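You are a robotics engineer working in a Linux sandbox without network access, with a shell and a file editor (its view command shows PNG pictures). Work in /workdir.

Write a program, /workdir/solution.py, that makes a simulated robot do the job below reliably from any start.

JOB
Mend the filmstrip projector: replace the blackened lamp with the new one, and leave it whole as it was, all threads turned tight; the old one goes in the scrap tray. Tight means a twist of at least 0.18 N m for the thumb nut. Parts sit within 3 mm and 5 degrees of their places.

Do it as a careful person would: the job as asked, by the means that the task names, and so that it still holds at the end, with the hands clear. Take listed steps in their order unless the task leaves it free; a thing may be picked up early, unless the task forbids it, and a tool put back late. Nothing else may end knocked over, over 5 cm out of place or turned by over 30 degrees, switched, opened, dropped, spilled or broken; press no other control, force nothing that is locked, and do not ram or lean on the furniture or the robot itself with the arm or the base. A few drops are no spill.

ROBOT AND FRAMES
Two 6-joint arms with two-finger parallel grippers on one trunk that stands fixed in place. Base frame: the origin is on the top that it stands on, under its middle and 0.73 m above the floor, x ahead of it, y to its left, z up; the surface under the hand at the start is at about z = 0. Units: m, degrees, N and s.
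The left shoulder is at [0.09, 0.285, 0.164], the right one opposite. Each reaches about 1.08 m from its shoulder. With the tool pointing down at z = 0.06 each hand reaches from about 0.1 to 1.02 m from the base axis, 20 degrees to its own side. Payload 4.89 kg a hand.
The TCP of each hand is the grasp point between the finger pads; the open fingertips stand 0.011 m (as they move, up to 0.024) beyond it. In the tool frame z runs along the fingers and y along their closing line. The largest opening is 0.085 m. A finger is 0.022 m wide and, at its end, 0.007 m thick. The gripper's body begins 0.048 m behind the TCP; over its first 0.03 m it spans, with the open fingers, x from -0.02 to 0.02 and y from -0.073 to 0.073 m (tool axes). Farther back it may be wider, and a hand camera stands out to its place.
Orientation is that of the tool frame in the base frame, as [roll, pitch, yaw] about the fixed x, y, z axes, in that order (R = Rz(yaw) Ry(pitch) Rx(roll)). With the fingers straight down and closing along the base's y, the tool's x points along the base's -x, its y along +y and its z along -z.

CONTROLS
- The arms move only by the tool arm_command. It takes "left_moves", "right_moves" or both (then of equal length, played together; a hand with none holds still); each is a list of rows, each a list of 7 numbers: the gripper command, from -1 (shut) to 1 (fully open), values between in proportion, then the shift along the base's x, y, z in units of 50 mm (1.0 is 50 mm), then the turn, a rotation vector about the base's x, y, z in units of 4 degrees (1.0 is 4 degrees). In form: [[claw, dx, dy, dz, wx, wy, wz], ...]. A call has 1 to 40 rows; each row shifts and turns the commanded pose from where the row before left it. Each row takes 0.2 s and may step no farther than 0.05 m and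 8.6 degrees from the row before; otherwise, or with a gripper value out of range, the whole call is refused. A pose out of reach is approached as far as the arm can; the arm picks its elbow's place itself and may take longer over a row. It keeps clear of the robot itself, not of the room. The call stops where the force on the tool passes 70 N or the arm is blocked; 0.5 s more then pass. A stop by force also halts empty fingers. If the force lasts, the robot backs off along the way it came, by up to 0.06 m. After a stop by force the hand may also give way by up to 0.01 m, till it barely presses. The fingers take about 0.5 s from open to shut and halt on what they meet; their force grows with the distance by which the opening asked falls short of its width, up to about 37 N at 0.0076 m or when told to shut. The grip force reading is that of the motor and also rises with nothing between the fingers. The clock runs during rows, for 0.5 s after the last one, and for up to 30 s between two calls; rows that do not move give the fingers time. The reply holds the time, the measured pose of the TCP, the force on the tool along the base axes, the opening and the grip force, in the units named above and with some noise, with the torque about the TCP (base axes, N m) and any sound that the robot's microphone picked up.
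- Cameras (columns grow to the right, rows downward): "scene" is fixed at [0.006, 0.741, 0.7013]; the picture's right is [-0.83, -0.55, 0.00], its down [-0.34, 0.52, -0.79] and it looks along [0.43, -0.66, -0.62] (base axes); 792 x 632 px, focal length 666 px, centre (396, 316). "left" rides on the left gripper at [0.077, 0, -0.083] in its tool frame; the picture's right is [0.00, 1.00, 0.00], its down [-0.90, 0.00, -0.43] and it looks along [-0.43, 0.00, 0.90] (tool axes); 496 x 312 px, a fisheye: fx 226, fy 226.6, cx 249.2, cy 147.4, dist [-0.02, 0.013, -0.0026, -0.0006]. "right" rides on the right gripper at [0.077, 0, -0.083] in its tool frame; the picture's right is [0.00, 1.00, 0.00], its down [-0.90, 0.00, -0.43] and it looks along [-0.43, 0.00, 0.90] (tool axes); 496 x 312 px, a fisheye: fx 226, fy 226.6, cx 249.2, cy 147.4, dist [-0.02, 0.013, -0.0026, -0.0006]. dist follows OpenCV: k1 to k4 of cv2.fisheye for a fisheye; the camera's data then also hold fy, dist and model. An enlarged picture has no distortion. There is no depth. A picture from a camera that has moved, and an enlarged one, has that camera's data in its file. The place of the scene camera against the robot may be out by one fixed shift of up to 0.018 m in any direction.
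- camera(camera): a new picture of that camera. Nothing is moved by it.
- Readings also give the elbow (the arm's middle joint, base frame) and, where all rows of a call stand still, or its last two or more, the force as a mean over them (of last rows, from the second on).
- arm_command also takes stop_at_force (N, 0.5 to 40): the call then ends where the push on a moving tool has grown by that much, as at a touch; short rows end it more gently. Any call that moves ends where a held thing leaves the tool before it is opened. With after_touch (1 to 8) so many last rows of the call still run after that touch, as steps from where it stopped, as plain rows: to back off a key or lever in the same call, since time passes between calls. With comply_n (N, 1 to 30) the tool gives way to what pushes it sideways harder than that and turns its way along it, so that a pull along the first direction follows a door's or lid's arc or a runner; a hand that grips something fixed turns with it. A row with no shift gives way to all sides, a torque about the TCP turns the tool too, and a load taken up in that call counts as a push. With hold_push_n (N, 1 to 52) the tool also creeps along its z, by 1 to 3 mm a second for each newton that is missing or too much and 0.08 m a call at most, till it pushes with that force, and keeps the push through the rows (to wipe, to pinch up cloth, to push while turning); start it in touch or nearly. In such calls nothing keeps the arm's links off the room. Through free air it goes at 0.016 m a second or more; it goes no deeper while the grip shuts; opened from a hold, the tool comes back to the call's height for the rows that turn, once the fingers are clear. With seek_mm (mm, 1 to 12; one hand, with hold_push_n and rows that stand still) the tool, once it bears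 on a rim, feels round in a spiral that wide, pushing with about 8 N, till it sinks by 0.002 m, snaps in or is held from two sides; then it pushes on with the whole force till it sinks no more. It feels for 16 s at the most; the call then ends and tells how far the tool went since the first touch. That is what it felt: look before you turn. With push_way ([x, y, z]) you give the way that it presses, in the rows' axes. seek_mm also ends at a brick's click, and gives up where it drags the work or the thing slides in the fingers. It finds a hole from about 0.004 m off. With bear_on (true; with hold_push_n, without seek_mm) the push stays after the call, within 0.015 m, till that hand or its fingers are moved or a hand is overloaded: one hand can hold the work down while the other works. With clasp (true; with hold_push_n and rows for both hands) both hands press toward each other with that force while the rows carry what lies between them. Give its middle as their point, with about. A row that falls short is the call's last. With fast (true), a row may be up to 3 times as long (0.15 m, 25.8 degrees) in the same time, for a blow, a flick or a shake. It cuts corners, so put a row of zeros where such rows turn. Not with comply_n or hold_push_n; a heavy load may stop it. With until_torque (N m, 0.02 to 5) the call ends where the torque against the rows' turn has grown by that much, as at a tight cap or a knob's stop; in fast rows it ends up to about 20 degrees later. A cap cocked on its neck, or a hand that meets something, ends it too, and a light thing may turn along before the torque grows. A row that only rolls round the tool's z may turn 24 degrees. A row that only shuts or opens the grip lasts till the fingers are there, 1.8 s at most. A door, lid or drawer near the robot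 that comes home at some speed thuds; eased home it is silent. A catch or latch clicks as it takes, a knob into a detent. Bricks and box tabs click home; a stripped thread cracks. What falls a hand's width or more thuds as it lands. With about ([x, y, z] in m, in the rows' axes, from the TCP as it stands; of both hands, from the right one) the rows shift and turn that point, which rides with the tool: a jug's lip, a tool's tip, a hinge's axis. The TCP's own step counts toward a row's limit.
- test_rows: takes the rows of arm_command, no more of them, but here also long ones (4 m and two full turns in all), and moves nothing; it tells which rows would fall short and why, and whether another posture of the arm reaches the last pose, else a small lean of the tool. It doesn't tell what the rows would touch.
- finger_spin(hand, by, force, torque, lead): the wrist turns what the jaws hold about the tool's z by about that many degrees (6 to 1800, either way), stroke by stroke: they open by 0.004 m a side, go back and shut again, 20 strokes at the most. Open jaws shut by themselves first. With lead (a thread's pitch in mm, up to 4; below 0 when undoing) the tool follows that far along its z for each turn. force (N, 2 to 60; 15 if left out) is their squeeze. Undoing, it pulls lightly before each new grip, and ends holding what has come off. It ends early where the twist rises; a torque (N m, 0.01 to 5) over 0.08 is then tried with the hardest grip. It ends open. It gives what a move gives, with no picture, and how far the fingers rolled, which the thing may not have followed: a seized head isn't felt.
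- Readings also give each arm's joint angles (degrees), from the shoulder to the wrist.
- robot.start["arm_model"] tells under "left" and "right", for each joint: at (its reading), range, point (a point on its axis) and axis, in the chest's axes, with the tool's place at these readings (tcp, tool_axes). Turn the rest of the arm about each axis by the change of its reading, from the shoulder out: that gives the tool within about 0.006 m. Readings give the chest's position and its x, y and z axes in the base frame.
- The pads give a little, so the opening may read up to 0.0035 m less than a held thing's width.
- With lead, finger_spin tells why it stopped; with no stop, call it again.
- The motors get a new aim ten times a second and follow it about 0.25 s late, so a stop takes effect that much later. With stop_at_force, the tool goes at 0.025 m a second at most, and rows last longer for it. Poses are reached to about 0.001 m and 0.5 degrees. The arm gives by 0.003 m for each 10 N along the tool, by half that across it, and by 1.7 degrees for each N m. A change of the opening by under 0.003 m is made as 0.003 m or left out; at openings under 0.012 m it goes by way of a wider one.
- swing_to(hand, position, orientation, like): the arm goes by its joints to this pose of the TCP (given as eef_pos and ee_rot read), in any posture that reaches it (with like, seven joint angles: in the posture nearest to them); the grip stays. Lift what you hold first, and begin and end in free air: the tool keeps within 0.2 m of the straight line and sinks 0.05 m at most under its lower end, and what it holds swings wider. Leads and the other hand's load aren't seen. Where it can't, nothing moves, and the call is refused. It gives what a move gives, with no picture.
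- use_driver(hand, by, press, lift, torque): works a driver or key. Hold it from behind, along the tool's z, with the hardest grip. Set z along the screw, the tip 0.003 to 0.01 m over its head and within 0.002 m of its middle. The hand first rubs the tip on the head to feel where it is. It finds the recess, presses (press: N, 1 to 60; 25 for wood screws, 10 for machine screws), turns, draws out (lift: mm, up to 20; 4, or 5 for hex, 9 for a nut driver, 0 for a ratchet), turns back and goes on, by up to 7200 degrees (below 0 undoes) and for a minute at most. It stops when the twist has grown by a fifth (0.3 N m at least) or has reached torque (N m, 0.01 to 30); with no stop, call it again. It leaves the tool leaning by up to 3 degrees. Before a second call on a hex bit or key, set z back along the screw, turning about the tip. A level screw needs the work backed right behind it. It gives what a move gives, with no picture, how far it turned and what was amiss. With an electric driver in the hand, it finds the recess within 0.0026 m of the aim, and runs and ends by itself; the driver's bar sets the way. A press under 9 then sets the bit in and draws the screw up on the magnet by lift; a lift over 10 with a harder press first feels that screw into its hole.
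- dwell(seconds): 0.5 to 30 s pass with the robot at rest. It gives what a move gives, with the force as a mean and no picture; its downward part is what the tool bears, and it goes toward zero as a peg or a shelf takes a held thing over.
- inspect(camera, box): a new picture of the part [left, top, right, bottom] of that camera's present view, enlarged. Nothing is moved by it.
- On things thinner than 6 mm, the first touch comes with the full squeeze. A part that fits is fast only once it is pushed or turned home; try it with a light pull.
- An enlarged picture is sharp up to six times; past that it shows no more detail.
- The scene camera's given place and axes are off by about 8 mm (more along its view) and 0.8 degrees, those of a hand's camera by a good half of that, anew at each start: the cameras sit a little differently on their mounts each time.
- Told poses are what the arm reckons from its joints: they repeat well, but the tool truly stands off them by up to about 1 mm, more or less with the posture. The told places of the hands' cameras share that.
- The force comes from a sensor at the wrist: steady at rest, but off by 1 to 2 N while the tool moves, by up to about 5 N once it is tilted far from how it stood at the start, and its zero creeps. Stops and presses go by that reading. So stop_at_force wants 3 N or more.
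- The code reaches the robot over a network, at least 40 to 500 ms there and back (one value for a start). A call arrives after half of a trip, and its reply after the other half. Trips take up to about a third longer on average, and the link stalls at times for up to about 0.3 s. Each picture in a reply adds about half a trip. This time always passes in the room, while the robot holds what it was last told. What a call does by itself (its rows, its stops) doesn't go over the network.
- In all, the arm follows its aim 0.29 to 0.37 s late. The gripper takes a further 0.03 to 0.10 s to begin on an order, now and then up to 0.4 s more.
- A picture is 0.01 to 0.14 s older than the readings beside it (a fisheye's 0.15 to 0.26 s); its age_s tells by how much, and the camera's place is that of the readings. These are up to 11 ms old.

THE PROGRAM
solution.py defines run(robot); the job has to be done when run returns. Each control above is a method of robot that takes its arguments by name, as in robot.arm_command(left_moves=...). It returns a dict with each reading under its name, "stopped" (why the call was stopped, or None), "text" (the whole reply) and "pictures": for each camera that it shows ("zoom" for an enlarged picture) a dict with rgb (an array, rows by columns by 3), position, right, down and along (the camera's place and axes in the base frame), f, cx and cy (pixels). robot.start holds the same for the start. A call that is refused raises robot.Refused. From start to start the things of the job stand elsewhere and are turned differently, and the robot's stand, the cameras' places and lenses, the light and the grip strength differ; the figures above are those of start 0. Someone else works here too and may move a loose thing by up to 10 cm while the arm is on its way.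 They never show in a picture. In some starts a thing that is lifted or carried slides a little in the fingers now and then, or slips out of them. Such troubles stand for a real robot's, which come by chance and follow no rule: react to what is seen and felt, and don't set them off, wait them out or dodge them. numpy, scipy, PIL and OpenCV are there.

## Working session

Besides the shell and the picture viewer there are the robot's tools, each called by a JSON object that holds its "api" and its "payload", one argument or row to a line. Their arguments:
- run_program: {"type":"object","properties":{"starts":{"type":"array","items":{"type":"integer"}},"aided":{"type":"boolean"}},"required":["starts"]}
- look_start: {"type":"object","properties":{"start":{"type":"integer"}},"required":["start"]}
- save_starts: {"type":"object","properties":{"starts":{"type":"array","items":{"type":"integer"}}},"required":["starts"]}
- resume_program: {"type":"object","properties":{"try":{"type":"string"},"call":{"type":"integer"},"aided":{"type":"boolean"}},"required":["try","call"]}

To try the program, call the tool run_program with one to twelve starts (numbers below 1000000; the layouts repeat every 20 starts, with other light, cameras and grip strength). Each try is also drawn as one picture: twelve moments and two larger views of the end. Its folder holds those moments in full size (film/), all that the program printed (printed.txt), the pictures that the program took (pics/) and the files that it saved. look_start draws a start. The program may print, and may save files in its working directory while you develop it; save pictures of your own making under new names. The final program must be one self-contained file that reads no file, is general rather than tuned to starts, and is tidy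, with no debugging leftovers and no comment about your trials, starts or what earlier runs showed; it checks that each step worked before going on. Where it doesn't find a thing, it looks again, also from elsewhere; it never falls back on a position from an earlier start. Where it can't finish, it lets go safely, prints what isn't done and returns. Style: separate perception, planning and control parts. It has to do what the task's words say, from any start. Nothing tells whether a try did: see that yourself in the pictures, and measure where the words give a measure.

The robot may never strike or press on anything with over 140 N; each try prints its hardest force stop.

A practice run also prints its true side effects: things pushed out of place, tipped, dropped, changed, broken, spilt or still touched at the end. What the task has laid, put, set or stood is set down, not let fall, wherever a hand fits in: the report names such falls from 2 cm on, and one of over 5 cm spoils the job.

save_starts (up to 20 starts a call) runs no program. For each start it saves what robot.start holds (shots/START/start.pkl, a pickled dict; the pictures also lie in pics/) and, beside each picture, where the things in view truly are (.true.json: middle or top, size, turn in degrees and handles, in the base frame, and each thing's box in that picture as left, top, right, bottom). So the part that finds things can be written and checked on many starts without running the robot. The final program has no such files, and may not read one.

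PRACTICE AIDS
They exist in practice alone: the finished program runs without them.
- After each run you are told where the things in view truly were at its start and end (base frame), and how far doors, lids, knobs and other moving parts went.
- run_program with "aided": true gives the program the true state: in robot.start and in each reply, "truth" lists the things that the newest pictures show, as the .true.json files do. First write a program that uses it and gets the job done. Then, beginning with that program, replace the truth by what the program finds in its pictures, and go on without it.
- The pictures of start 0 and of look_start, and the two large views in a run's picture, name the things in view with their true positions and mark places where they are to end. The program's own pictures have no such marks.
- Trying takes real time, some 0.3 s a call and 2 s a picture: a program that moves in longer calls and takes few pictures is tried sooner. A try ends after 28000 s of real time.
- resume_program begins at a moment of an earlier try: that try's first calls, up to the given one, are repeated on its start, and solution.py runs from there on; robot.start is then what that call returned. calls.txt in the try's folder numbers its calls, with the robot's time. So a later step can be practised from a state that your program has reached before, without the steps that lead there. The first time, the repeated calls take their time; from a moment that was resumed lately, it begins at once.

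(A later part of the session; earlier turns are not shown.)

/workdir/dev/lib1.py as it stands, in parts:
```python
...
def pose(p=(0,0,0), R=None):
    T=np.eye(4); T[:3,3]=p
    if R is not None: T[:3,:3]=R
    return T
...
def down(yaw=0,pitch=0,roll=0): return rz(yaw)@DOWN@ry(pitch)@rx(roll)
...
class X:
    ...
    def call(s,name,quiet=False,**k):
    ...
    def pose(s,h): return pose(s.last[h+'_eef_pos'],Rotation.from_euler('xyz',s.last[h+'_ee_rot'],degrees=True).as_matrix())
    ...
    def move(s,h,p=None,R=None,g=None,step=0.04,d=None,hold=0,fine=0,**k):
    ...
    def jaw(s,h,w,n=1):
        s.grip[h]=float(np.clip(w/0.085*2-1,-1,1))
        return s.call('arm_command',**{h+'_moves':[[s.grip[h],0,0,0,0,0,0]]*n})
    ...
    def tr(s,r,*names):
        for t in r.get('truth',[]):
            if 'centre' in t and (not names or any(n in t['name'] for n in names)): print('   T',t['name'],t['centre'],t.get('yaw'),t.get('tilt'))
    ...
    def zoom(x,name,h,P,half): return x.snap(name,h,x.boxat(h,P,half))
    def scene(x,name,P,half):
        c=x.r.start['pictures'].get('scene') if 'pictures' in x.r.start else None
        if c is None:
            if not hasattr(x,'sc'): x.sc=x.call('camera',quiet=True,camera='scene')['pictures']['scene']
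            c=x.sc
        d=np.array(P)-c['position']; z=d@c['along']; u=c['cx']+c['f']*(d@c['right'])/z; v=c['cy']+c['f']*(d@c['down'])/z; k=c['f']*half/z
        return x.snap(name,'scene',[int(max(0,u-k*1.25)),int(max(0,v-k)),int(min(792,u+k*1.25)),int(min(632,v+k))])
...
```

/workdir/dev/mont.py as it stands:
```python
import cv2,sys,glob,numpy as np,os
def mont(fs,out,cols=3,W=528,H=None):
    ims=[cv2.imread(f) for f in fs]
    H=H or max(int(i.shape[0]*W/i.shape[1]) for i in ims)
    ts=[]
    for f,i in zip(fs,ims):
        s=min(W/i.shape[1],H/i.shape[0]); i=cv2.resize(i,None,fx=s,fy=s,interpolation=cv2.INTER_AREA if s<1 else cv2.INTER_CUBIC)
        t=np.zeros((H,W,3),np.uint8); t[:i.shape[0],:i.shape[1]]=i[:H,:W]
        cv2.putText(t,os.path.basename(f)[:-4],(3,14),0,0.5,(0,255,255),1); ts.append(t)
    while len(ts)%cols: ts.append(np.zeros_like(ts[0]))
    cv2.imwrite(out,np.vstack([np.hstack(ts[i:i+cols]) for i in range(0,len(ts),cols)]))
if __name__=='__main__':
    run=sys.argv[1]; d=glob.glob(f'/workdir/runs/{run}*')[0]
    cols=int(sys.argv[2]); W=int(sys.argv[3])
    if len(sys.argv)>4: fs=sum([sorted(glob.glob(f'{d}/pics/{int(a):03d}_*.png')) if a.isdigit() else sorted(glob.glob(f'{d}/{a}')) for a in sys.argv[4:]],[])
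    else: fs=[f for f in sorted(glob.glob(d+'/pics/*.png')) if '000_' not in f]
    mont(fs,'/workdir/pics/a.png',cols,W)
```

View /workdir/pics/a.png

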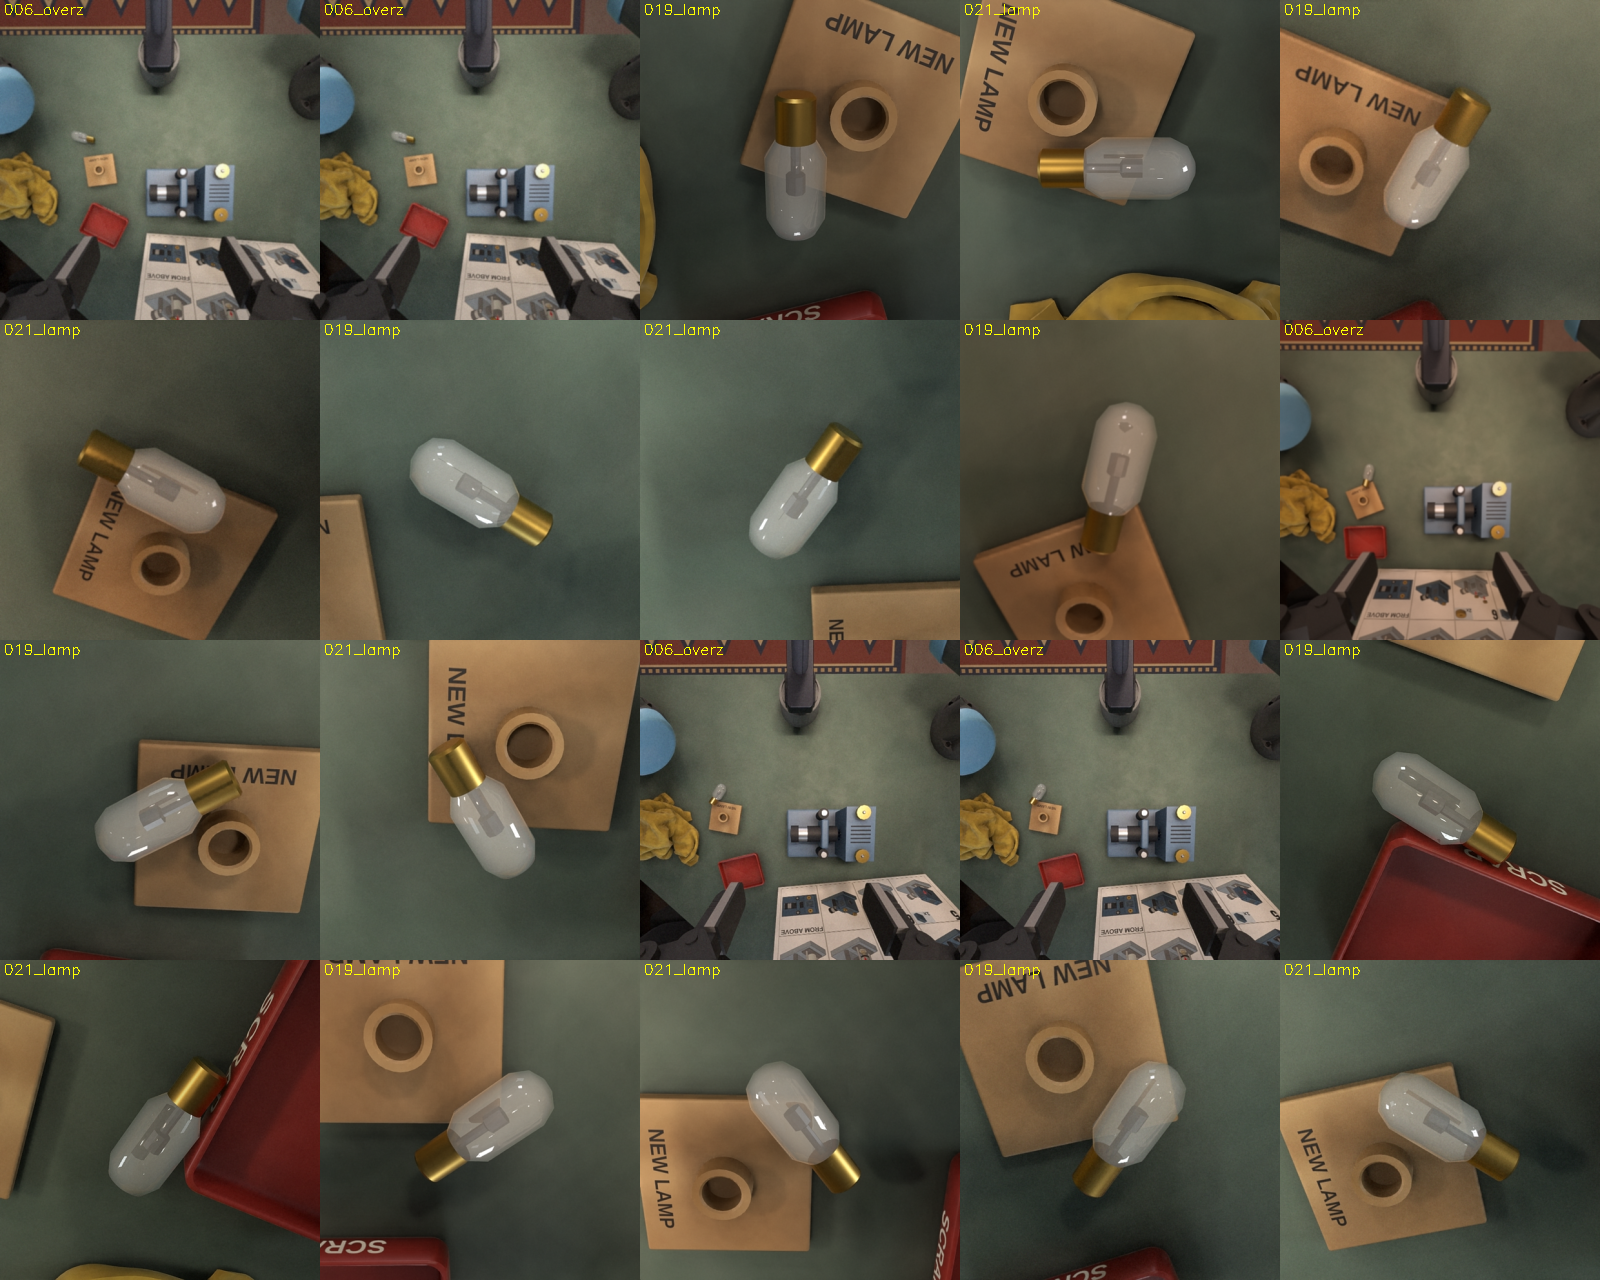

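```bash
cd /workdir && tail -1 runs/007_start2/calls.txt; cat > dev/e7.py <<'EOF'
def run(robot):
    x=X(robot); h='left'
    x.move('right',d=[0,0,0.11]); x.move('right',[0.45,-0.55,0.42])
    x.move(h,d=[0,0,0.12])
    for i in range(2): x.call('dwell',seconds=1.0)
    x.move(h,d=[0,0,0],hold=2)
    x.move(h,d=[0.0005,0,0],hold=2)
    x.move(h,d=[0.0005,0,0],hold=2)
    x.call('dwell',seconds=1.0)
    x.zoom('old',h,x.pose(h)[:3,3]-[0,0,0.03],0.045)
    x.move(h,[0.43,-0.173,0.24])
    x.move(h,[0.43,-0.173,0.075])
    x.move(h,d=[0,0,-0.025],stop_at_force=3,step=0.002)
    x.scene('sc',[0.5,-0.05,0.2],0.2)
    x.jaw(h,0.04)
    x.move(h,d=[0,0,0.1],step=0.02)
    x.tr(x.scene('sc',[0.43,-0.173,0.03],0.06),'lamp')
    # new lamp: centre (.292,-.143,.023), base toward (-x, +y)
    a=np.array([np.cos(np.radians(153-180)),np.sin(np.radians(153-180)),0])
    x.move(h,[0.292,-0.143,0.12],down(0))
    x.zoom('new',h,[0.292,-0.143,0.023],0.05)
EOF
cat dev/lib1.py dev/e7.py > solution.py
```

```text
133 572.6 s inspect
```

{"api": "resume_program", "payload": {
  "try": "007_start2",
  "call": 133,
  "aided": true
}}

```text
start 2: the program ran to its end; ended at 600 s after 20 calls; force stops 0; side effects: none; picture: runs/010_start2/film.png
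truly, at the start (base frame, m): filmstrip projector middle [0.33, 0.065, 0.075], turned -90.0 degrees; lamp hood middle [0.33, 0.12, 0.082], turned -90.0 degrees; new lamp middle [0.292, -0.143, 0.023], turned 153.0 degrees; thumb nut middle [0.288, 0.12, 0.141], turned -90.0 degrees; thumb nut middle [0.372, 0.12, 0.141], turned -90.0 degrees; scrap tray top [0.44, -0.173, 0.004], turned -61.0 degrees; projector leaflet middle [0.576, 0.149, 0.133], turned -98.0 degrees; scrap tray middle [0.44, -0.173, 0.011], turned -61.0 degrees; lamp holder middle [0.294, -0.185, 0.011], turned -113.0 degrees
truly, at the end (base frame, m): filmstrip projector middle [0.33, 0.065, 0.075], turned -90.0 degrees; lamp chimney middle [0.171, 0.02, 0.038], turned -90.0 degrees; brass clamp bar middle [0.19, 0.12, 0.009], turned -90.0 degrees; lamp hood middle [0.361, 0.3, 0.052], turned -90.0 degrees; new lamp middle [0.292, -0.143, 0.023], turned 153.0 degrees; thumb nut middle [0.252, 0.071, 0.007], turned 86.0 degrees; thumb nut middle [0.2, 0.31, 0.007], turned -140.0 degrees; blackened lamp middle [0.431, -0.173, 0.035], turned -90.0 degrees; scrap tray top [0.44, -0.173, 0.004], turned -61.0 degrees; lamp holder middle [0.294, -0.185, 0.011], turned -113.0 degrees; scrap tray middle [0.44, -0.173, 0.011], turned -61.0 degrees; yellow shirt middle [0.317, -0.379, 0.024], its own corners (two of the hem, then the upper outer ends) [[0.221, -0.366, 0.005], [0.403, -0.291, 0.003], [0.36, -0.354, 0.008], [0.323, -0.434, 0.003]], the middle of its top edge [0.293, -0.313, 0.001], 20% lying open; projector leaflet middle [0.576, 0.149, 0.133], turned -98.0 degrees
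1 arm_co 574.0 r [0.5515, -0.0999, 0.4247] [180.0, 0.0, -180.0] F [-0.2, -0.3, 0.8] T [0.04, -0.02, -0.03] w 0.0851 0.0
2 arm_co 577.1 r [0.4489, -0.55, 0.4202] [179.7, 0.0, 180.0] F [-0.6, 0.4, 0.9] T [-0.04, -0.08, 0.02] w 0.0851 0.1
3 arm_co 578.7 l [0.3298, 0.1201, 0.2376] [-179.8, 0.1, -179.9] F [0.0, 0.1, -0.3] T [-0.03, 0.01, -0.01] w 0.0247 36.1
4 dwell 580.3 l [0.33, 0.12, 0.2374] [-179.7, 0.1, -179.9] F [-0.1, 0.2, -0.1] T [-0.04, 0.0, -0.01] w 0.0247 35.9
5 dwell 581.9 l [0.33, 0.12, 0.2374] [-179.7, 0.1, -179.9] F [0.1, 0.0, -0.4] T [-0.02, 0.02, -0.01] w 0.0247 35.8
6 arm_co 583.2 l [0.33, 0.12, 0.2374] [-179.7, 0.1, -179.9] F [-0.1, 0.3, -0.3] T [-0.07, -0.01, 0.0] w 0.0247 35.6
7 arm_co 584.6 l [0.3313, 0.1196, 0.2371] [-179.7, 0.1, -179.9] F [-0.4, -0.1, 0.1] T [0.01, -0.05, 0.01] w 0.0247 36.1
8 arm_co 585.9 l [0.3313, 0.1196, 0.2371] [-179.7, 0.1, -179.9] F [-0.1, 0.0, 0.0] T [-0.01, -0.02, 0.0] w 0.0247 36.2
9 dwell 587.6 l [0.3313, 0.1196, 0.2371] [-179.8, 0.1, -179.9] F [-0.3, 0.0, -0.2] T [0.0, -0.03, 0.0] w 0.0247 35.9
11 arm_co 590.1 l [0.4294, -0.1732, 0.2405] [-179.8, 0.1, -179.9] F [-0.3, 0.3, 0.0] T [-0.05, -0.04, -0.01] w 0.0247 35.7
12 arm_co 591.8 l [0.4299, -0.1728, 0.075] [-179.7, 0.1, -179.9] F [0.3, -0.6, -0.1] T [0.07, 0.04, 0.01] w 0.0247 35.8
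13 arm_co 594.3 l [0.4307, -0.1736, 0.062] [-179.7, 0.1, -179.9] F [0.2, -0.8, 0.9] T [0.07, 0.0, 0.02] w 0.0247 35.8 stopped in row 9 (left hand): the force on the tool changed by as much as was asked; the commanded pose now lies on the row's line, as far along as the tool got
16 arm_co 595.9 l [0.4307, -0.1735, 0.062] [-179.7, 0.1, -179.9] F [0.1, -0.6, 0.2] T [0.06, 0.01, 0.03] w 0.0403 0.1
17 arm_co 597.6 l [0.4301, -0.173, 0.1621] [-180.0, 0.0, -179.9] F [-0.4, -0.5, -0.1] T [0.07, -0.05, -0.01] w 0.0403 0.0
   T lamp chimney [0.171, 0.02, 0.038] -90.0 0
   T brass clamp bar [0.19, 0.12, 0.009] -90.0 0
   T lamp hood [0.361, 0.3, 0.052] -90.0 0
   T new lamp [0.292, -0.143, 0.023] 153.0 90
   T blackened lamp [0.431, -0.173, 0.035] -90.0 0
   T lamp holder [0.294, -0.185, 0.011] -113.0 0
19 arm_co 599.5 l [0.2921, -0.143, 0.1196] [-180.0, 0.1, -179.9] F [0.2, -0.4, 0.1] T [0.05, 0.04, 0.02] w 0.0403 0.0
```

```bash
cd /workdir && head -12 runs/010_start2/printed.txt; tail -1 runs/010_start2/calls.txt; python3 dev/mont.py 010 4 400 '0*.png'
```

```text
1 arm_co 574.0 r [0.5515, -0.0999, 0.4247] [180.0, 0.0, -180.0] F [-0.2, -0.3, 0.8] T [0.04, -0.02, -0.03] w 0.0851 0.0
2 arm_co 577.1 r [0.4489, -0.55, 0.4202] [179.7, 0.0, 180.0] F [-0.6, 0.4, 0.9] T [-0.04, -0.08, 0.02] w 0.0851 0.1
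3 arm_co 578.7 l [0.3298, 0.1201, 0.2376] [-179.8, 0.1, -179.9] F [0.0, 0.1, -0.3] T [-0.03, 0.01, -0.01] w 0.0247 36.1
4 dwell 580.3 l [0.33, 0.12, 0.2374] [-179.7, 0.1, -179.9] F [-0.1, 0.2, -0.1] T [-0.04, 0.0, -0.01] w 0.0247 35.9
5 dwell 581.9 l [0.33, 0.12, 0.2374] [-179.7, 0.1, -179.9] F [0.1, 0.0, -0.4] T [-0.02, 0.02, -0.01] w 0.0247 35.8
6 arm_co 583.2 l [0.33, 0.12, 0.2374] [-179.7, 0.1, -179.9] F [-0.1, 0.3, -0.3] T [-0.07, -0.01, 0.0] w 0.0247 35.6
7 arm_co 584.6 l [0.3313, 0.1196, 0.2371] [-179.7, 0.1, -179.9] F [-0.4, -0.1, 0.1] T [0.01, -0.05, 0.01] w 0.0247 36.1
8 arm_co 585.9 l [0.3313, 0.1196, 0.2371] [-179.7, 0.1, -179.9] F [-0.1, 0.0, 0.0] T [-0.01, -0.02, 0.0] w 0.0247 36.2
9 dwell 587.6 l [0.3313, 0.1196, 0.2371] [-179.8, 0.1, -179.9] F [-0.3, 0.0, -0.2] T [0.0, -0.03, 0.0] w 0.0247 35.9
11 arm_co 590.1 l [0.4294, -0.1732, 0.2405] [-179.8, 0.1, -179.9] F [-0.3, 0.3, 0.0] T [-0.05, -0.04, -0.01] w 0.0247 35.7
12 arm_co 591.8 l [0.4299, -0.1728, 0.075] [-179.7, 0.1, -179.9] F [0.3, -0.6, -0.1] T [0.07, 0.04, 0.01] w 0.0247 35.8
13 arm_co 594.3 l [0.4307, -0.1736, 0.062] [-179.7, 0.1, -179.9] F [0.2, -0.8, 0.9] T [0.07, 0.0, 0.02] w 0.0247 35.8 stopped in row 9 (left hand): the force on the tool changed by as much as was asked; the commanded pose now lies on the row's line, as far along as the tool got
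153 599.6 s inspect
```

View /workdir/pics/a.png

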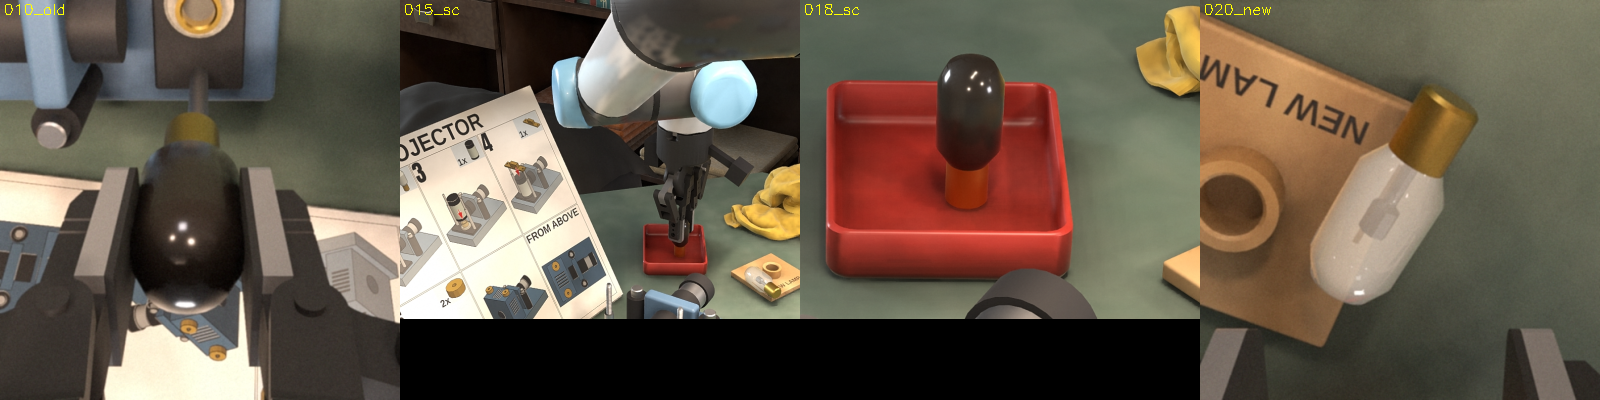

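```bash
cd /workdir && cat > dev/e8.py <<'EOF'
def run(robot):
    x=X(robot); h='left'
    L=np.array([0.292,-0.143,0.023])
    R=down(63)   # tool y toward base
    print(R[:,1])
    x.move(h,[L[0],L[1],0.08],R,g=0.078)
    x.move(h,[L[0],L[1],0.034],step=0.01)
    x.jaw(h,0.0)
    x.move(h,d=[0,0,0.03],step=0.01)
    x.zoom('len',h,x.pose(h)[:3,3]-[0,0,0.01],0.05)
    x.move(h,[0.31,-0.09,0.06],down(-90))
    x.move(h,[0.31,-0.09,0.033])
    x.move(h,d=[0,0,-0.02],stop_at_force=3,step=0.002)
    x.jaw(h,0.078)
    x.move(h,d=[0,0,0.1],step=0.02)
    x.tr(x.scene('sc',[0.31,-0.09,0.03],0.06),'new')
    R=down(180,50); G=np.array([0.302,-0.09,0.0125]); p=G-R@[-0.004,0,0.0148]
    x.move(h,p-R[:,2]*0.07+[0,0,0.05],R,g=0.045)
    x.move(h,p-R[:,2]*0.05)
    x.zoom('pre',h,G,0.05)
    x.move(h,p,step=0.01)
    x.jaw(h,0)
    x.move(h,d=[0,0,0.05],step=0.01)
    x.zoom('held',h,G+[0.008,0,0.05],0.05)
    x.move(h,[0.3,-0.09,0.2])
    R=down(0,-40); G=np.array([0.31,-0.09,0.039]); p=G-R@[-0.004,0,0.0148]
    x.move(h,[0.3,-0.09,0.2],R)
    x.move(h,p+[0,0,0.008])
    x.move(h,d=[0,0,-0.02],stop_at_force=3,step=0.002)
    x.tr(x.zoom('stand',h,G,0.05),'new')
    x.jaw(h,0.045)
    x.move(h,d=-R[:,2]*0.06,step=0.01)
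    x.tr(x.zoom('stand',h,G,0.05),'new')
    x.move(h,[0.31,-0.09,0.14],down(0))
    x.tr(x.zoom('top',h,G,0.05),'new')
EOF
cat dev/lib1.py dev/e8.py > solution.py
```

```text
(no output)
```

{"api": "resume_program", "payload": {
  "try": "010_start2",
  "call": 153,
  "aided": true
}}

```text
start 2: the program ran to its end; ended at 644 s after 29 calls; force stops 0; side effects: none; picture: runs/011_start2/film.png
truly, at the start (base frame, m): filmstrip projector middle [0.33, 0.065, 0.075], turned -90.0 degrees; lamp hood middle [0.33, 0.12, 0.082], turned -90.0 degrees; new lamp middle [0.292, -0.143, 0.023], turned 153.0 degrees; thumb nut middle [0.288, 0.12, 0.141], turned -90.0 degrees; thumb nut middle [0.372, 0.12, 0.141], turned -90.0 degrees; scrap tray top [0.44, -0.173, 0.004], turned -61.0 degrees; projector leaflet middle [0.576, 0.149, 0.133], turned -98.0 degrees; scrap tray middle [0.44, -0.173, 0.011], turned -61.0 degrees; lamp holder middle [0.294, -0.185, 0.011], turned -113.0 degrees
truly, at the end (base frame, m): filmstrip projector middle [0.33, 0.065, 0.075], turned -90.0 degrees; lamp chimney middle [0.171, 0.02, 0.038], turned -90.0 degrees; brass clamp bar middle [0.19, 0.12, 0.009], turned -90.0 degrees; lamp hood middle [0.361, 0.3, 0.052], turned -90.0 degrees; new lamp middle [0.311, -0.089, 0.031], turned -167.0 degrees; thumb nut middle [0.252, 0.071, 0.007], turned 86.0 degrees; thumb nut middle [0.2, 0.31, 0.007], turned -140.0 degrees; blackened lamp middle [0.431, -0.173, 0.035], turned -90.0 degrees; scrap tray top [0.44, -0.173, 0.004], turned -61.0 degrees; lamp holder middle [0.294, -0.185, 0.011], turned -113.0 degrees; scrap tray middle [0.44, -0.173, 0.011], turned -61.0 degrees; yellow shirt middle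 [0.317, -0.379, 0.024], its own corners (two of the hem, then the upper outer ends) [[0.221, -0.366, 0.005], [0.403, -0.291, 0.003], [0.36, -0.354, 0.008], [0.323, -0.434, 0.003]], the middle of its top edge [0.293, -0.313, 0.001], 20% lying open; projector leaflet middle [0.576, 0.149, 0.133], turned -98.0 degrees
-0.0912, 0.0599] [-179.6, -0.1, 90.2] F [0.0, -0.3, -0.2] T [0.03, 0.0, 0.0] w 0.0619 35.3
7 arm_co 612.7 l [0.3094, -0.0896, 0.0333] [-179.6, 0.0, 90.3] F [-0.2, 0.0, 0.5] T [-0.02, -0.02, 0.0] w 0.0619 35.6
8 arm_co 614.7 l [0.3095, -0.0897, 0.024] [-179.6, -0.1, 90.3] F [-0.1, 0.0, 1.3] T [-0.04, 0.0, 0.02] w 0.0619 36.0 stopped in row 7 (left hand): the force on the tool changed by as much as was asked; the commanded pose now lies on the row's line, as far along as the tool got
9 arm_co 616.0 l [0.3095, -0.0897, 0.0239] [-179.6, -0.1, 90.3] F [0.0, 0.2, 0.7] T [-0.05, 0.01, 0.02] w 0.0787 0.1
10 arm_co 617.8 l [0.3094, -0.0898, 0.1241] [-179.6, 0.0, 90.3] F [-0.6, 0.1, 0.1] T [-0.03, -0.07, -0.02] w 0.0787 0.0
   T new lamp [0.309, -0.084, 0.013] 88.0 90
13 arm_co 621.6 l [0.2385, -0.09, 0.1202] [-179.5, -50.1, -0.6] F [0.6, 0.5, 1.1] T [-0.1, 0.11, -0.06] w 0.0448 0.1
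14 arm_co 622.9 l [0.2562, -0.0897, 0.0564] [-179.5, -50.1, -0.5] F [0.5, 0.5, 1.1] T [-0.12, 0.1, -0.05] w 0.0448 0.0
16 arm_co 624.8 l [0.2926, -0.0906, 0.0257] [-179.5, -50.1, -0.5] F [0.6, 0.5, 1.4] T [-0.11, 0.14, -0.04] w 0.0448 0.0
17 arm_co 626.5 l [0.2925, -0.0907, 0.0258] [-179.6, -50.1, -0.5] F [-0.1, 0.6, 1.5] T [-0.13, 0.06, -0.06] w 0.0243 35.4
18 arm_co 628.3 l [0.2925, -0.0903, 0.0758] [-179.6, -50.1, -0.5] F [0.4, 0.4, 0.8] T [-0.11, 0.1, -0.06] w 0.0243 35.2
20 arm_co 630.0 l [0.3, -0.0898, 0.1997] [-179.5, -50.1, -0.5] F [0.5, 0.3, 1.0] T [-0.1, 0.1, -0.05] w 0.0243 35.5
21 arm_co 635.4 l [0.3005, -0.0899, 0.1997] [179.9, 40.2, -179.9] F [0.4, 0.7, 1.4] T [-0.13, 0.13, -0.09] w 0.0243 35.3
22 arm_co 636.9 l [0.297, -0.0895, 0.0555] [179.8, 40.3, 180.0] F [0.5, 0.7, 1.3] T [-0.12, 0.15, -0.07] w 0.0243 35.5
23 arm_co 638.7 l [0.2974, -0.0894, 0.049] [179.8, 40.2, 180.0] F [0.3, -0.3, 2.0] T [-0.05, 0.08, 0.01] w 0.0243 35.6 stopped in row 6 (left hand): the force on the tool changed by as much as was asked; the commanded pose now lies on the row's line, as far along as the tool got
   T new lamp [0.311, -0.089, 0.031] -168.0 0
25 arm_co 640.0 l [0.2974, -0.0894, 0.0489] [179.8, 40.2, 180.0] F [0.6, 0.1, 1.4] T [-0.06, 0.14, -0.01] w 0.0452 0.1
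26 arm_co 641.9 l [0.2583, -0.0898, 0.0952] [179.8, 40.2, 179.9] F [0.7, -0.4, 0.8] T [-0.01, 0.1, 0.03] w 0.0452 0.0
   T new lamp [0.311, -0.089, 0.031] -167.0 0
28 arm_co 644.0 l [0.3101, -0.0896, 0.1403] [-180.0, -0.1, 180.0] F [-0.1, -0.1, 0.0] T [0.01, -0.02, -0.01] w 0.0452 0.0
   T new lamp [0.311, -0.089, 0.031] -167.0 0
```

```bash
cd /workdir && head -12 runs/011_start2/printed.txt | cut -c1-150; tail -1 runs/011_start2/calls.txt; python3 dev/mont.py 011 4 400 '0*.png'
```

```text
[-0.891  0.454  0.   ]
1 arm_co 602.0 l [0.2924, -0.1432, 0.0799] [179.7, -0.1, -117.1] F [0.0, -1.0, 0.4] T [0.13, 0.01, 0.02] w 0.0783 0.1
2 arm_co 603.7 l [0.2922, -0.1428, 0.0336] [179.7, -0.1, -117.3] F [0.2, -0.8, 0.4] T [0.11, 0.04, 0.02] w 0.0783 0.0
3 arm_co 605.5 l [0.2922, -0.1428, 0.0341] [179.8, 0.0, -117.3] F [0.0, -0.5, 0.4] T [0.05, 0.02, 0.0] w 0.0619 35.5
4 arm_co 606.8 l [0.2921, -0.1427, 0.0637] [179.8, 0.0, -117.3] F [0.0, -0.8, -0.9] T [0.1, 0.02, 0.0] w 0.0619 35.8
6 arm_co 611.8 l [0.3104, -0.0912, 0.0599] [-179.6, -0.1, 90.2] F [0.0, -0.3, -0.2] T [0.03, 0.0, 0.0] w 0.0619 35.3
7 arm_co 612.7 l [0.3094, -0.0896, 0.0333] [-179.6, 0.0, 90.3] F [-0.2, 0.0, 0.5] T [-0.02, -0.02, 0.0] w 0.0619 35.6
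8 arm_co 614.7 l [0.3095, -0.0897, 0.024] [-179.6, -0.1, 90.3] F [-0.1, 0.0, 1.3] T [-0.04, 0.0, 0.02] w 0.0619 36.0 stopped in row 7 (left hand): the
9 arm_co 616.0 l [0.3095, -0.0897, 0.0239] [-179.6, -0.1, 90.3] F [0.0, 0.2, 0.7] T [-0.05, 0.01, 0.02] w 0.0787 0.1
10 arm_co 617.8 l [0.3094, -0.0898, 0.1241] [-179.6, 0.0, 90.3] F [-0.6, 0.1, 0.1] T [-0.03, -0.07, -0.02] w 0.0787 0.0
   T new lamp [0.309, -0.084, 0.013] 88.0 90
13 arm_co 621.6 l [0.2385, -0.09, 0.1202] [-179.5, -50.1, -0.6] F [0.6, 0.5, 1.1] T [-0.1, 0.11, -0.06] w 0.0448 0.1
182 644.2 s inspect
```

View /workdir/pics/a.png

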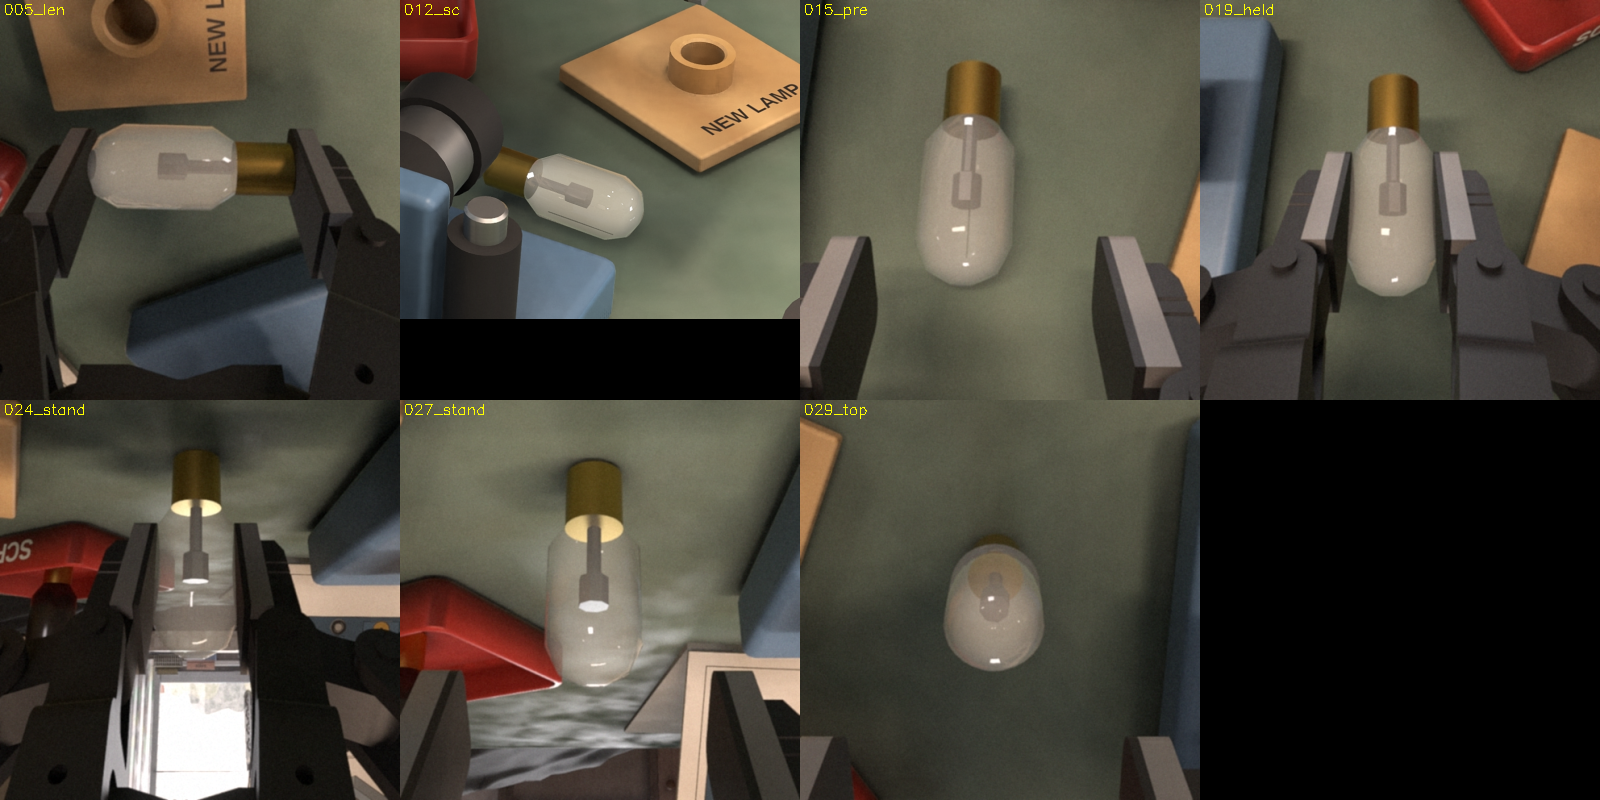

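```bash
cd /workdir
cat > dev/e9.py <<'EOF'
def feel(x,h,z,name):
    p=x.pose(h)[:3,3]
    x.move(h,[p[0],p[1],z],stop_at_force=5,step=0.004)
def run(robot):
    x=X(robot); h='left'
    x.move(h,[0.311,-0.089,0.059],g=0.04,step=0.01)
    x.jaw(h,0)
    x.move(h,d=[0,0,0.13],step=0.02)
    x.zoom('lampheld',h,x.pose(h)[:3,3]-[0,0,0.03],0.045)
    x.move(h,[0.33,0.12,0.23])
    x.move(h,[0.3315,0.12,0.125],step=0.02)
    feel(x,h,0.095,'l')
    x.call('arm_command',left_moves=[[-1,0,0,0,0,0,0]]*10,hold_push_n=25,seek_mm=4)
    x.tr(x.scene('sc',[0.33,0.12,0.08],0.06),'new')
    x.jaw(h,0.038)
    x.move(h,d=[0,0,0.12])
    print('chimney')
    x.move(h,[0.171,0.02,0.2],g=0.07); x.move(h,[0.171,0.02,0.08],step=0.02); x.jaw(h,0)
    x.move(h,[0.171,0.02,0.25]); x.move(h,[0.33,0.12,0.25]); x.move(h,[0.3315,0.12,0.135],step=0.02)
    feel(x,h,0.11,'c')
    x.tr(x.scene('sc',[0.33,0.12,0.08],0.06),'chim')
    x.jaw(h,0.065); x.move(h,d=[0,0,0.1])
    x.tr(x.scene('sc',[0.33,0.12,0.08],0.06),'chim')
    print('bar')
    x.move(h,[0.19,0.12,0.2],g=0.04); x.move(h,[0.19,0.12,0.031],step=0.02); x.jaw(h,0)
    x.move(h,[0.19,0.12,0.2]); x.move(h,[0.33,0.1215,0.19])
    feel(x,h,0.135,'b')
    x.tr(x.scene('sc',[0.33,0.12,0.08],0.06),'bar')
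    x.jaw(h,0.04); x.move(h,d=[0,0,0.1])
    print('hood')
    x.move(h,[0.361,0.3,0.22],g=0.085); x.move(h,[0.361,0.3,0.105],step=0.02); x.jaw(h,0)
    x.move(h,[0.361,0.3,0.28]); x.move(h,[0.3315,0.12,0.28]); x.move(h,[0.3315,0.12,0.26])
    feel(x,h,0.13,'h')
    x.tr(x.scene('sc',[0.33,0.12,0.08],0.08),'hood','bar')
    x.jaw(h,0.085); x.move(h,d=[0,0,0.1])
    x.tr(x.scene('sc',[0.33,0.12,0.08],0.08),'hood','bar','chim','new')
EOF
cat dev/lib1.py dev/e9.py > solution.py
```

```text
(no output)
```

{"api": "resume_program", "payload": {
  "try": "011_start2",
  "call": 182,
  "aided": true
}}

```text
start 2: the program ran to its end; ended at 715 s after 43 calls; force stops 0; side effects: none; picture: runs/012_start2/film.png
truly, at the start (base frame, m): filmstrip projector middle [0.33, 0.065, 0.075], turned -90.0 degrees; lamp hood middle [0.33, 0.12, 0.082], turned -90.0 degrees; new lamp middle [0.292, -0.143, 0.023], turned 153.0 degrees; thumb nut middle [0.288, 0.12, 0.141], turned -90.0 degrees; thumb nut middle [0.372, 0.12, 0.141], turned -90.0 degrees; scrap tray top [0.44, -0.173, 0.004], turned -61.0 degrees; projector leaflet middle [0.576, 0.149, 0.133], turned -98.0 degrees; scrap tray middle [0.44, -0.173, 0.011], turned -61.0 degrees; lamp holder middle [0.294, -0.185, 0.011], turned -113.0 degrees
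truly, at the end (base frame, m): filmstrip projector middle [0.33, 0.065, 0.075], turned -90.0 degrees; lamp chimney middle [0.33, 0.12, 0.074], turned -90.0 degrees; brass clamp bar middle [0.33, 0.121, 0.12], turned -90.0 degrees; lamp hood middle [0.332, 0.12, 0.101], turned -90.0 degrees; new lamp middle [0.33, 0.12, 0.073], turned -166.0 degrees; thumb nut middle [0.252, 0.071, 0.007], turned 86.0 degrees; blackened lamp middle [0.431, -0.173, 0.035], turned -90.0 degrees; scrap tray top [0.44, -0.173, 0.004], turned -61.0 degrees; projector leaflet middle [0.576, 0.149, 0.133], turned -98.0 degrees; lamp holder middle [0.294, -0.185, 0.011], turned -113.0 degrees; scrap tray middle [0.44, -0.173, 0.011], turned -61.0 degrees; yellow shirt middle [0.317, -0.379, 0.024], its own corners (two of the hem, then the upper outer ends) [[0.221, -0.366, 0.005], [0.403, -0.291, 0.003], [0.36, -0.354, 0.008], [0.323, -0.434, 0.003]], the middle of its top edge [0.293, -0.313, 0.001], 20% lying open
.2, -179.9] F [0.2, -0.5, 0.4] T [0.08, 0.03, 0.03] w 0.0399 0.1
26 arm_co 687.6 l [0.1896, 0.1192, 0.0316] [-179.4, 2.3, -179.9] F [0.1, 0.5, 2.2] T [0.1, 0.14, 0.05] w 0.0141 35.4
27 arm_co 689.4 l [0.1899, 0.1202, 0.2002] [-179.4, 2.3, -179.9] F [1.1, -0.3, -1.2] T [0.03, 0.16, 0.02] w 0.0141 35.6
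28 arm_co 691.1 l [0.3305, 0.1214, 0.1899] [-179.4, 2.3, -179.9] F [-0.4, -0.5, -0.7] T [0.05, -0.05, 0.0] w 0.0141 36.4
29 arm_co 692.6 l [0.3302, 0.1213, 0.1812] [-179.4, 2.3, -179.9] F [0.1, -0.5, -1.4] T [0.07, -0.01, 0.0] w 0.0141 36.1 stopped in row 5 (left hand): the force on the tool changed by as much as was asked; the commanded pose now lies on the row's line, as far along as the tool got
   T brass clamp bar [0.331, 0.121, 0.158] -90.0 0
31 arm_co 693.9 l [0.3302, 0.1213, 0.1809] [-179.4, 2.3, -179.9] F [0.3, -0.2, -0.4] T [0.02, 0.02, 0.01] w 0.0403 0.2
32 arm_co 695.3 l [0.3301, 0.1213, 0.2811] [-179.4, 2.3, -179.9] F [-0.1, -0.3, 0.0] T [0.05, -0.03, 0.0] w 0.0403 0.0
hood
33 arm_co 697.0 l [0.3612, 0.2995, 0.2197] [-179.2, 2.3, -179.9] F [-0.1, -0.3, 1.1] T [0.03, -0.01, 0.01] w 0.0851 0.0
34 arm_co 699.0 l [0.3607, 0.2998, 0.1051] [-179.4, 2.3, -179.9] F [0.0, 0.2, 0.8] T [-0.04, 0.0, 0.03] w 0.0851 0.1
35 arm_co 700.7 l [0.3612, 0.3005, 0.1056] [-179.5, 2.4, -179.9] F [0.7, 0.4, 2.0] T [-0.02, -0.02, 0.04] w 0.0581 35.7
36 arm_co 702.5 l [0.3606, 0.3003, 0.2797] [-179.5, 2.3, -179.9] F [0.3, -0.5, -2.2] T [0.06, 0.04, 0.01] w 0.0581 35.7
37 arm_co 704.4 l [0.332, 0.1191, 0.28] [-179.5, 2.3, -179.9] F [0.3, 0.6, -2.9] T [-0.11, 0.06, 0.01] w 0.0581 35.6
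38 arm_co 705.3 l [0.3316, 0.1198, 0.2605] [-179.4, 2.3, -179.9] F [0.4, -0.6, -1.5] T [0.06, 0.06, 0.02] w 0.0581 35.1
39 arm_co 711.7 l [0.332, 0.1203, 0.1546] [-179.4, 2.3, -179.9] F [0.9, -0.1, -1.6] T [0.0, 0.15, 0.02] w 0.0581 35.8 stopped in row 29 (left hand): the force on the tool changed by as much as was asked; the commanded pose now lies on the row's line, as far along as the tool got
   T brass clamp bar [0.33, 0.121, 0.12] -90.0 0
   T lamp hood [0.332, 0.12, 0.101] -90.0 0
41 arm_co 713.0 l [0.3321, 0.1203, 0.1548] [-179.4, 2.3, -179.9] F [1.2, 0.0, 0.5] T [0.0, 0.19, 0.02] w 0.0851 0.0
42 arm_co 714.4 l [0.3316, 0.1207, 0.2546] [-179.4, 2.4, -179.9] F [0.6, -0.2, 0.1] T [0.01, 0.1, 0.01] w 0.0851 0.1
   T lamp chimney [0.33, 0.12, 0.074] -90.0 0
   T brass clamp bar [0.33, 0.121, 0.12] -90.0 0
   T lamp hood [0.332, 0.12, 0.101] -90.0 0
   T new lamp [0.33, 0.12, 0.073] -166.0 0
```

```bash
cd /workdir && head -24 runs/012_start2/printed.txt | cut -c1-400; tail -1 runs/012_start2/calls.txt
```

```text
1 arm_co 646.8 l [0.3109, -0.089, 0.059] [180.0, -0.1, 180.0] F [-0.2, -0.5, 0.6] T [0.07, -0.05, 0.01] w 0.0399 0.0
2 arm_co 647.9 l [0.3109, -0.089, 0.0591] [180.0, -0.1, 180.0] F [0.4, -0.2, 1.0] T [0.02, 0.05, 0.0] w 0.0243 35.6
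3 arm_co 650.0 l [0.3109, -0.0892, 0.1892] [180.0, -0.1, 180.0] F [-0.2, -0.8, 0.1] T [0.12, -0.04, -0.01] w 0.0243 35.8
5 arm_co 652.2 l [0.3302, 0.1205, 0.2305] [180.0, -0.1, 180.0] F [0.5, 0.0, -0.2] T [-0.01, 0.07, 0.01] w 0.0243 35.9
6 arm_co 654.1 l [0.3312, 0.1197, 0.1247] [180.0, -0.1, 180.0] F [0.7, 0.0, 0.0] T [-0.01, 0.1, 0.01] w 0.0243 35.6
7 arm_co 655.9 l [0.3311, 0.1198, 0.1106] [180.0, -0.1, 180.0] F [-0.1, -0.4, 0.5] T [0.05, 0.04, 0.02] w 0.0243 36.2 stopped in row 6 (left hand): the force on the tool changed by as much as was asked; the commanded pose now lies on the row's line, as far along as the tool got
8 arm_co 663.1 l [0.3291, 0.1203, 0.101] [-179.3, 2.2, -179.9] F [0.0, -1.2, 0.7] T [0.06, 0.0, 0.01] w 0.0243 35.3 the left tool went since the first touch: [-0.002, 0.0003, -0.0013] heard: snap stopped in row 10 (left hand): it sank and bears again, or is held from two sides; the commanded pose is now the measured one
   T new lamp [0.33, 0.12, 0.073] -166.0 0
11 arm_co 664.6 l [0.3291, 0.1203, 0.101] [-179.4, 2.3, -179.9] F [0.0, -0.6, 0.1] T [0.06, 0.01, 0.02] w 0.038 0.1
12 arm_co 665.9 l [0.3289, 0.1201, 0.2213] [-179.3, 2.3, -179.9] F [0.1, 0.0, -0.3] T [-0.01, 0.02, 0.01] w 0.038 0.1
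chimney
13 arm_co 667.7 l [0.1707, 0.0201, 0.1994] [-179.5, 2.4, -179.9] F [0.5, -0.3, -0.1] T [0.02, 0.09, 0.0] w 0.0699 0.0
14 arm_co 669.6 l [0.1708, 0.0202, 0.0801] [-179.4, 2.2, -179.9] F [0.6, -0.6, 0.4] T [0.06, 0.09, 0.01] w 0.0699 0.0
15 arm_co 671.8 l [0.1708, 0.0202, 0.0804] [-179.3, 2.3, -179.9] F [1.0, -0.5, 0.7] T [0.06, 0.12, 0.01] w 0.0441 35.5
16 arm_co 673.5 l [0.1708, 0.0205, 0.2493] [-179.3, 2.2, -179.9] F [0.5, 0.4, -0.3] T [-0.06, 0.07, 0.0] w 0.0441 35.8
17 arm_co 675.3 l [0.3302, 0.1202, 0.2505] [-179.3, 2.3, -179.9] F [-0.4, -0.7, -0.5] T [0.09, -0.07, 0.01] w 0.0441 35.4
18 arm_co 677.2 l [0.3311, 0.1198, 0.1346] [-179.3, 2.3, -179.9] F [0.3, -0.4, -0.6] T [0.05, 0.04, 0.0] w 0.0441 35.4
19 arm_co 679.4 l [0.3311, 0.1199, 0.1166] [-179.4, 2.3, -179.9] F [-0.7, 0.4, 1.1] T [0.03, -0.05, 0.0] w 0.0441 35.6 stopped in row 7 (left hand): the force on the tool changed by as much as was asked; the commanded pose now lies on the row's line, as far along as the tool got
   T lamp chimney [0.33, 0.12, 0.074] -90.0 1
21 arm_co 680.7 l [0.3311, 0.1199, 0.1166] [-179.4, 2.3, -179.9] F [-0.3, -0.1, 0.4] T [0.01, -0.05, 0.01] w 0.0654 0.1
22 arm_co 682.0 l [0.3308, 0.1197, 0.2162] [-179.3, 2.3, -179.9] F [-0.3, -0.6, -0.1] T [0.07, -0.06, 0.02] w 0.0654 0.0
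   T lamp chimney [0.33, 0.12, 0.074] -90.0 0
bar
24 arm_co 683.8 l [0.1905, 0.1208, 0.2003] [-179.4, 2.4, -179.9] F [0.3, -0.4, 0.6] T [0.04, 0.05, 0.01] w 0.0399 0.1
225 714.5 s inspect
```

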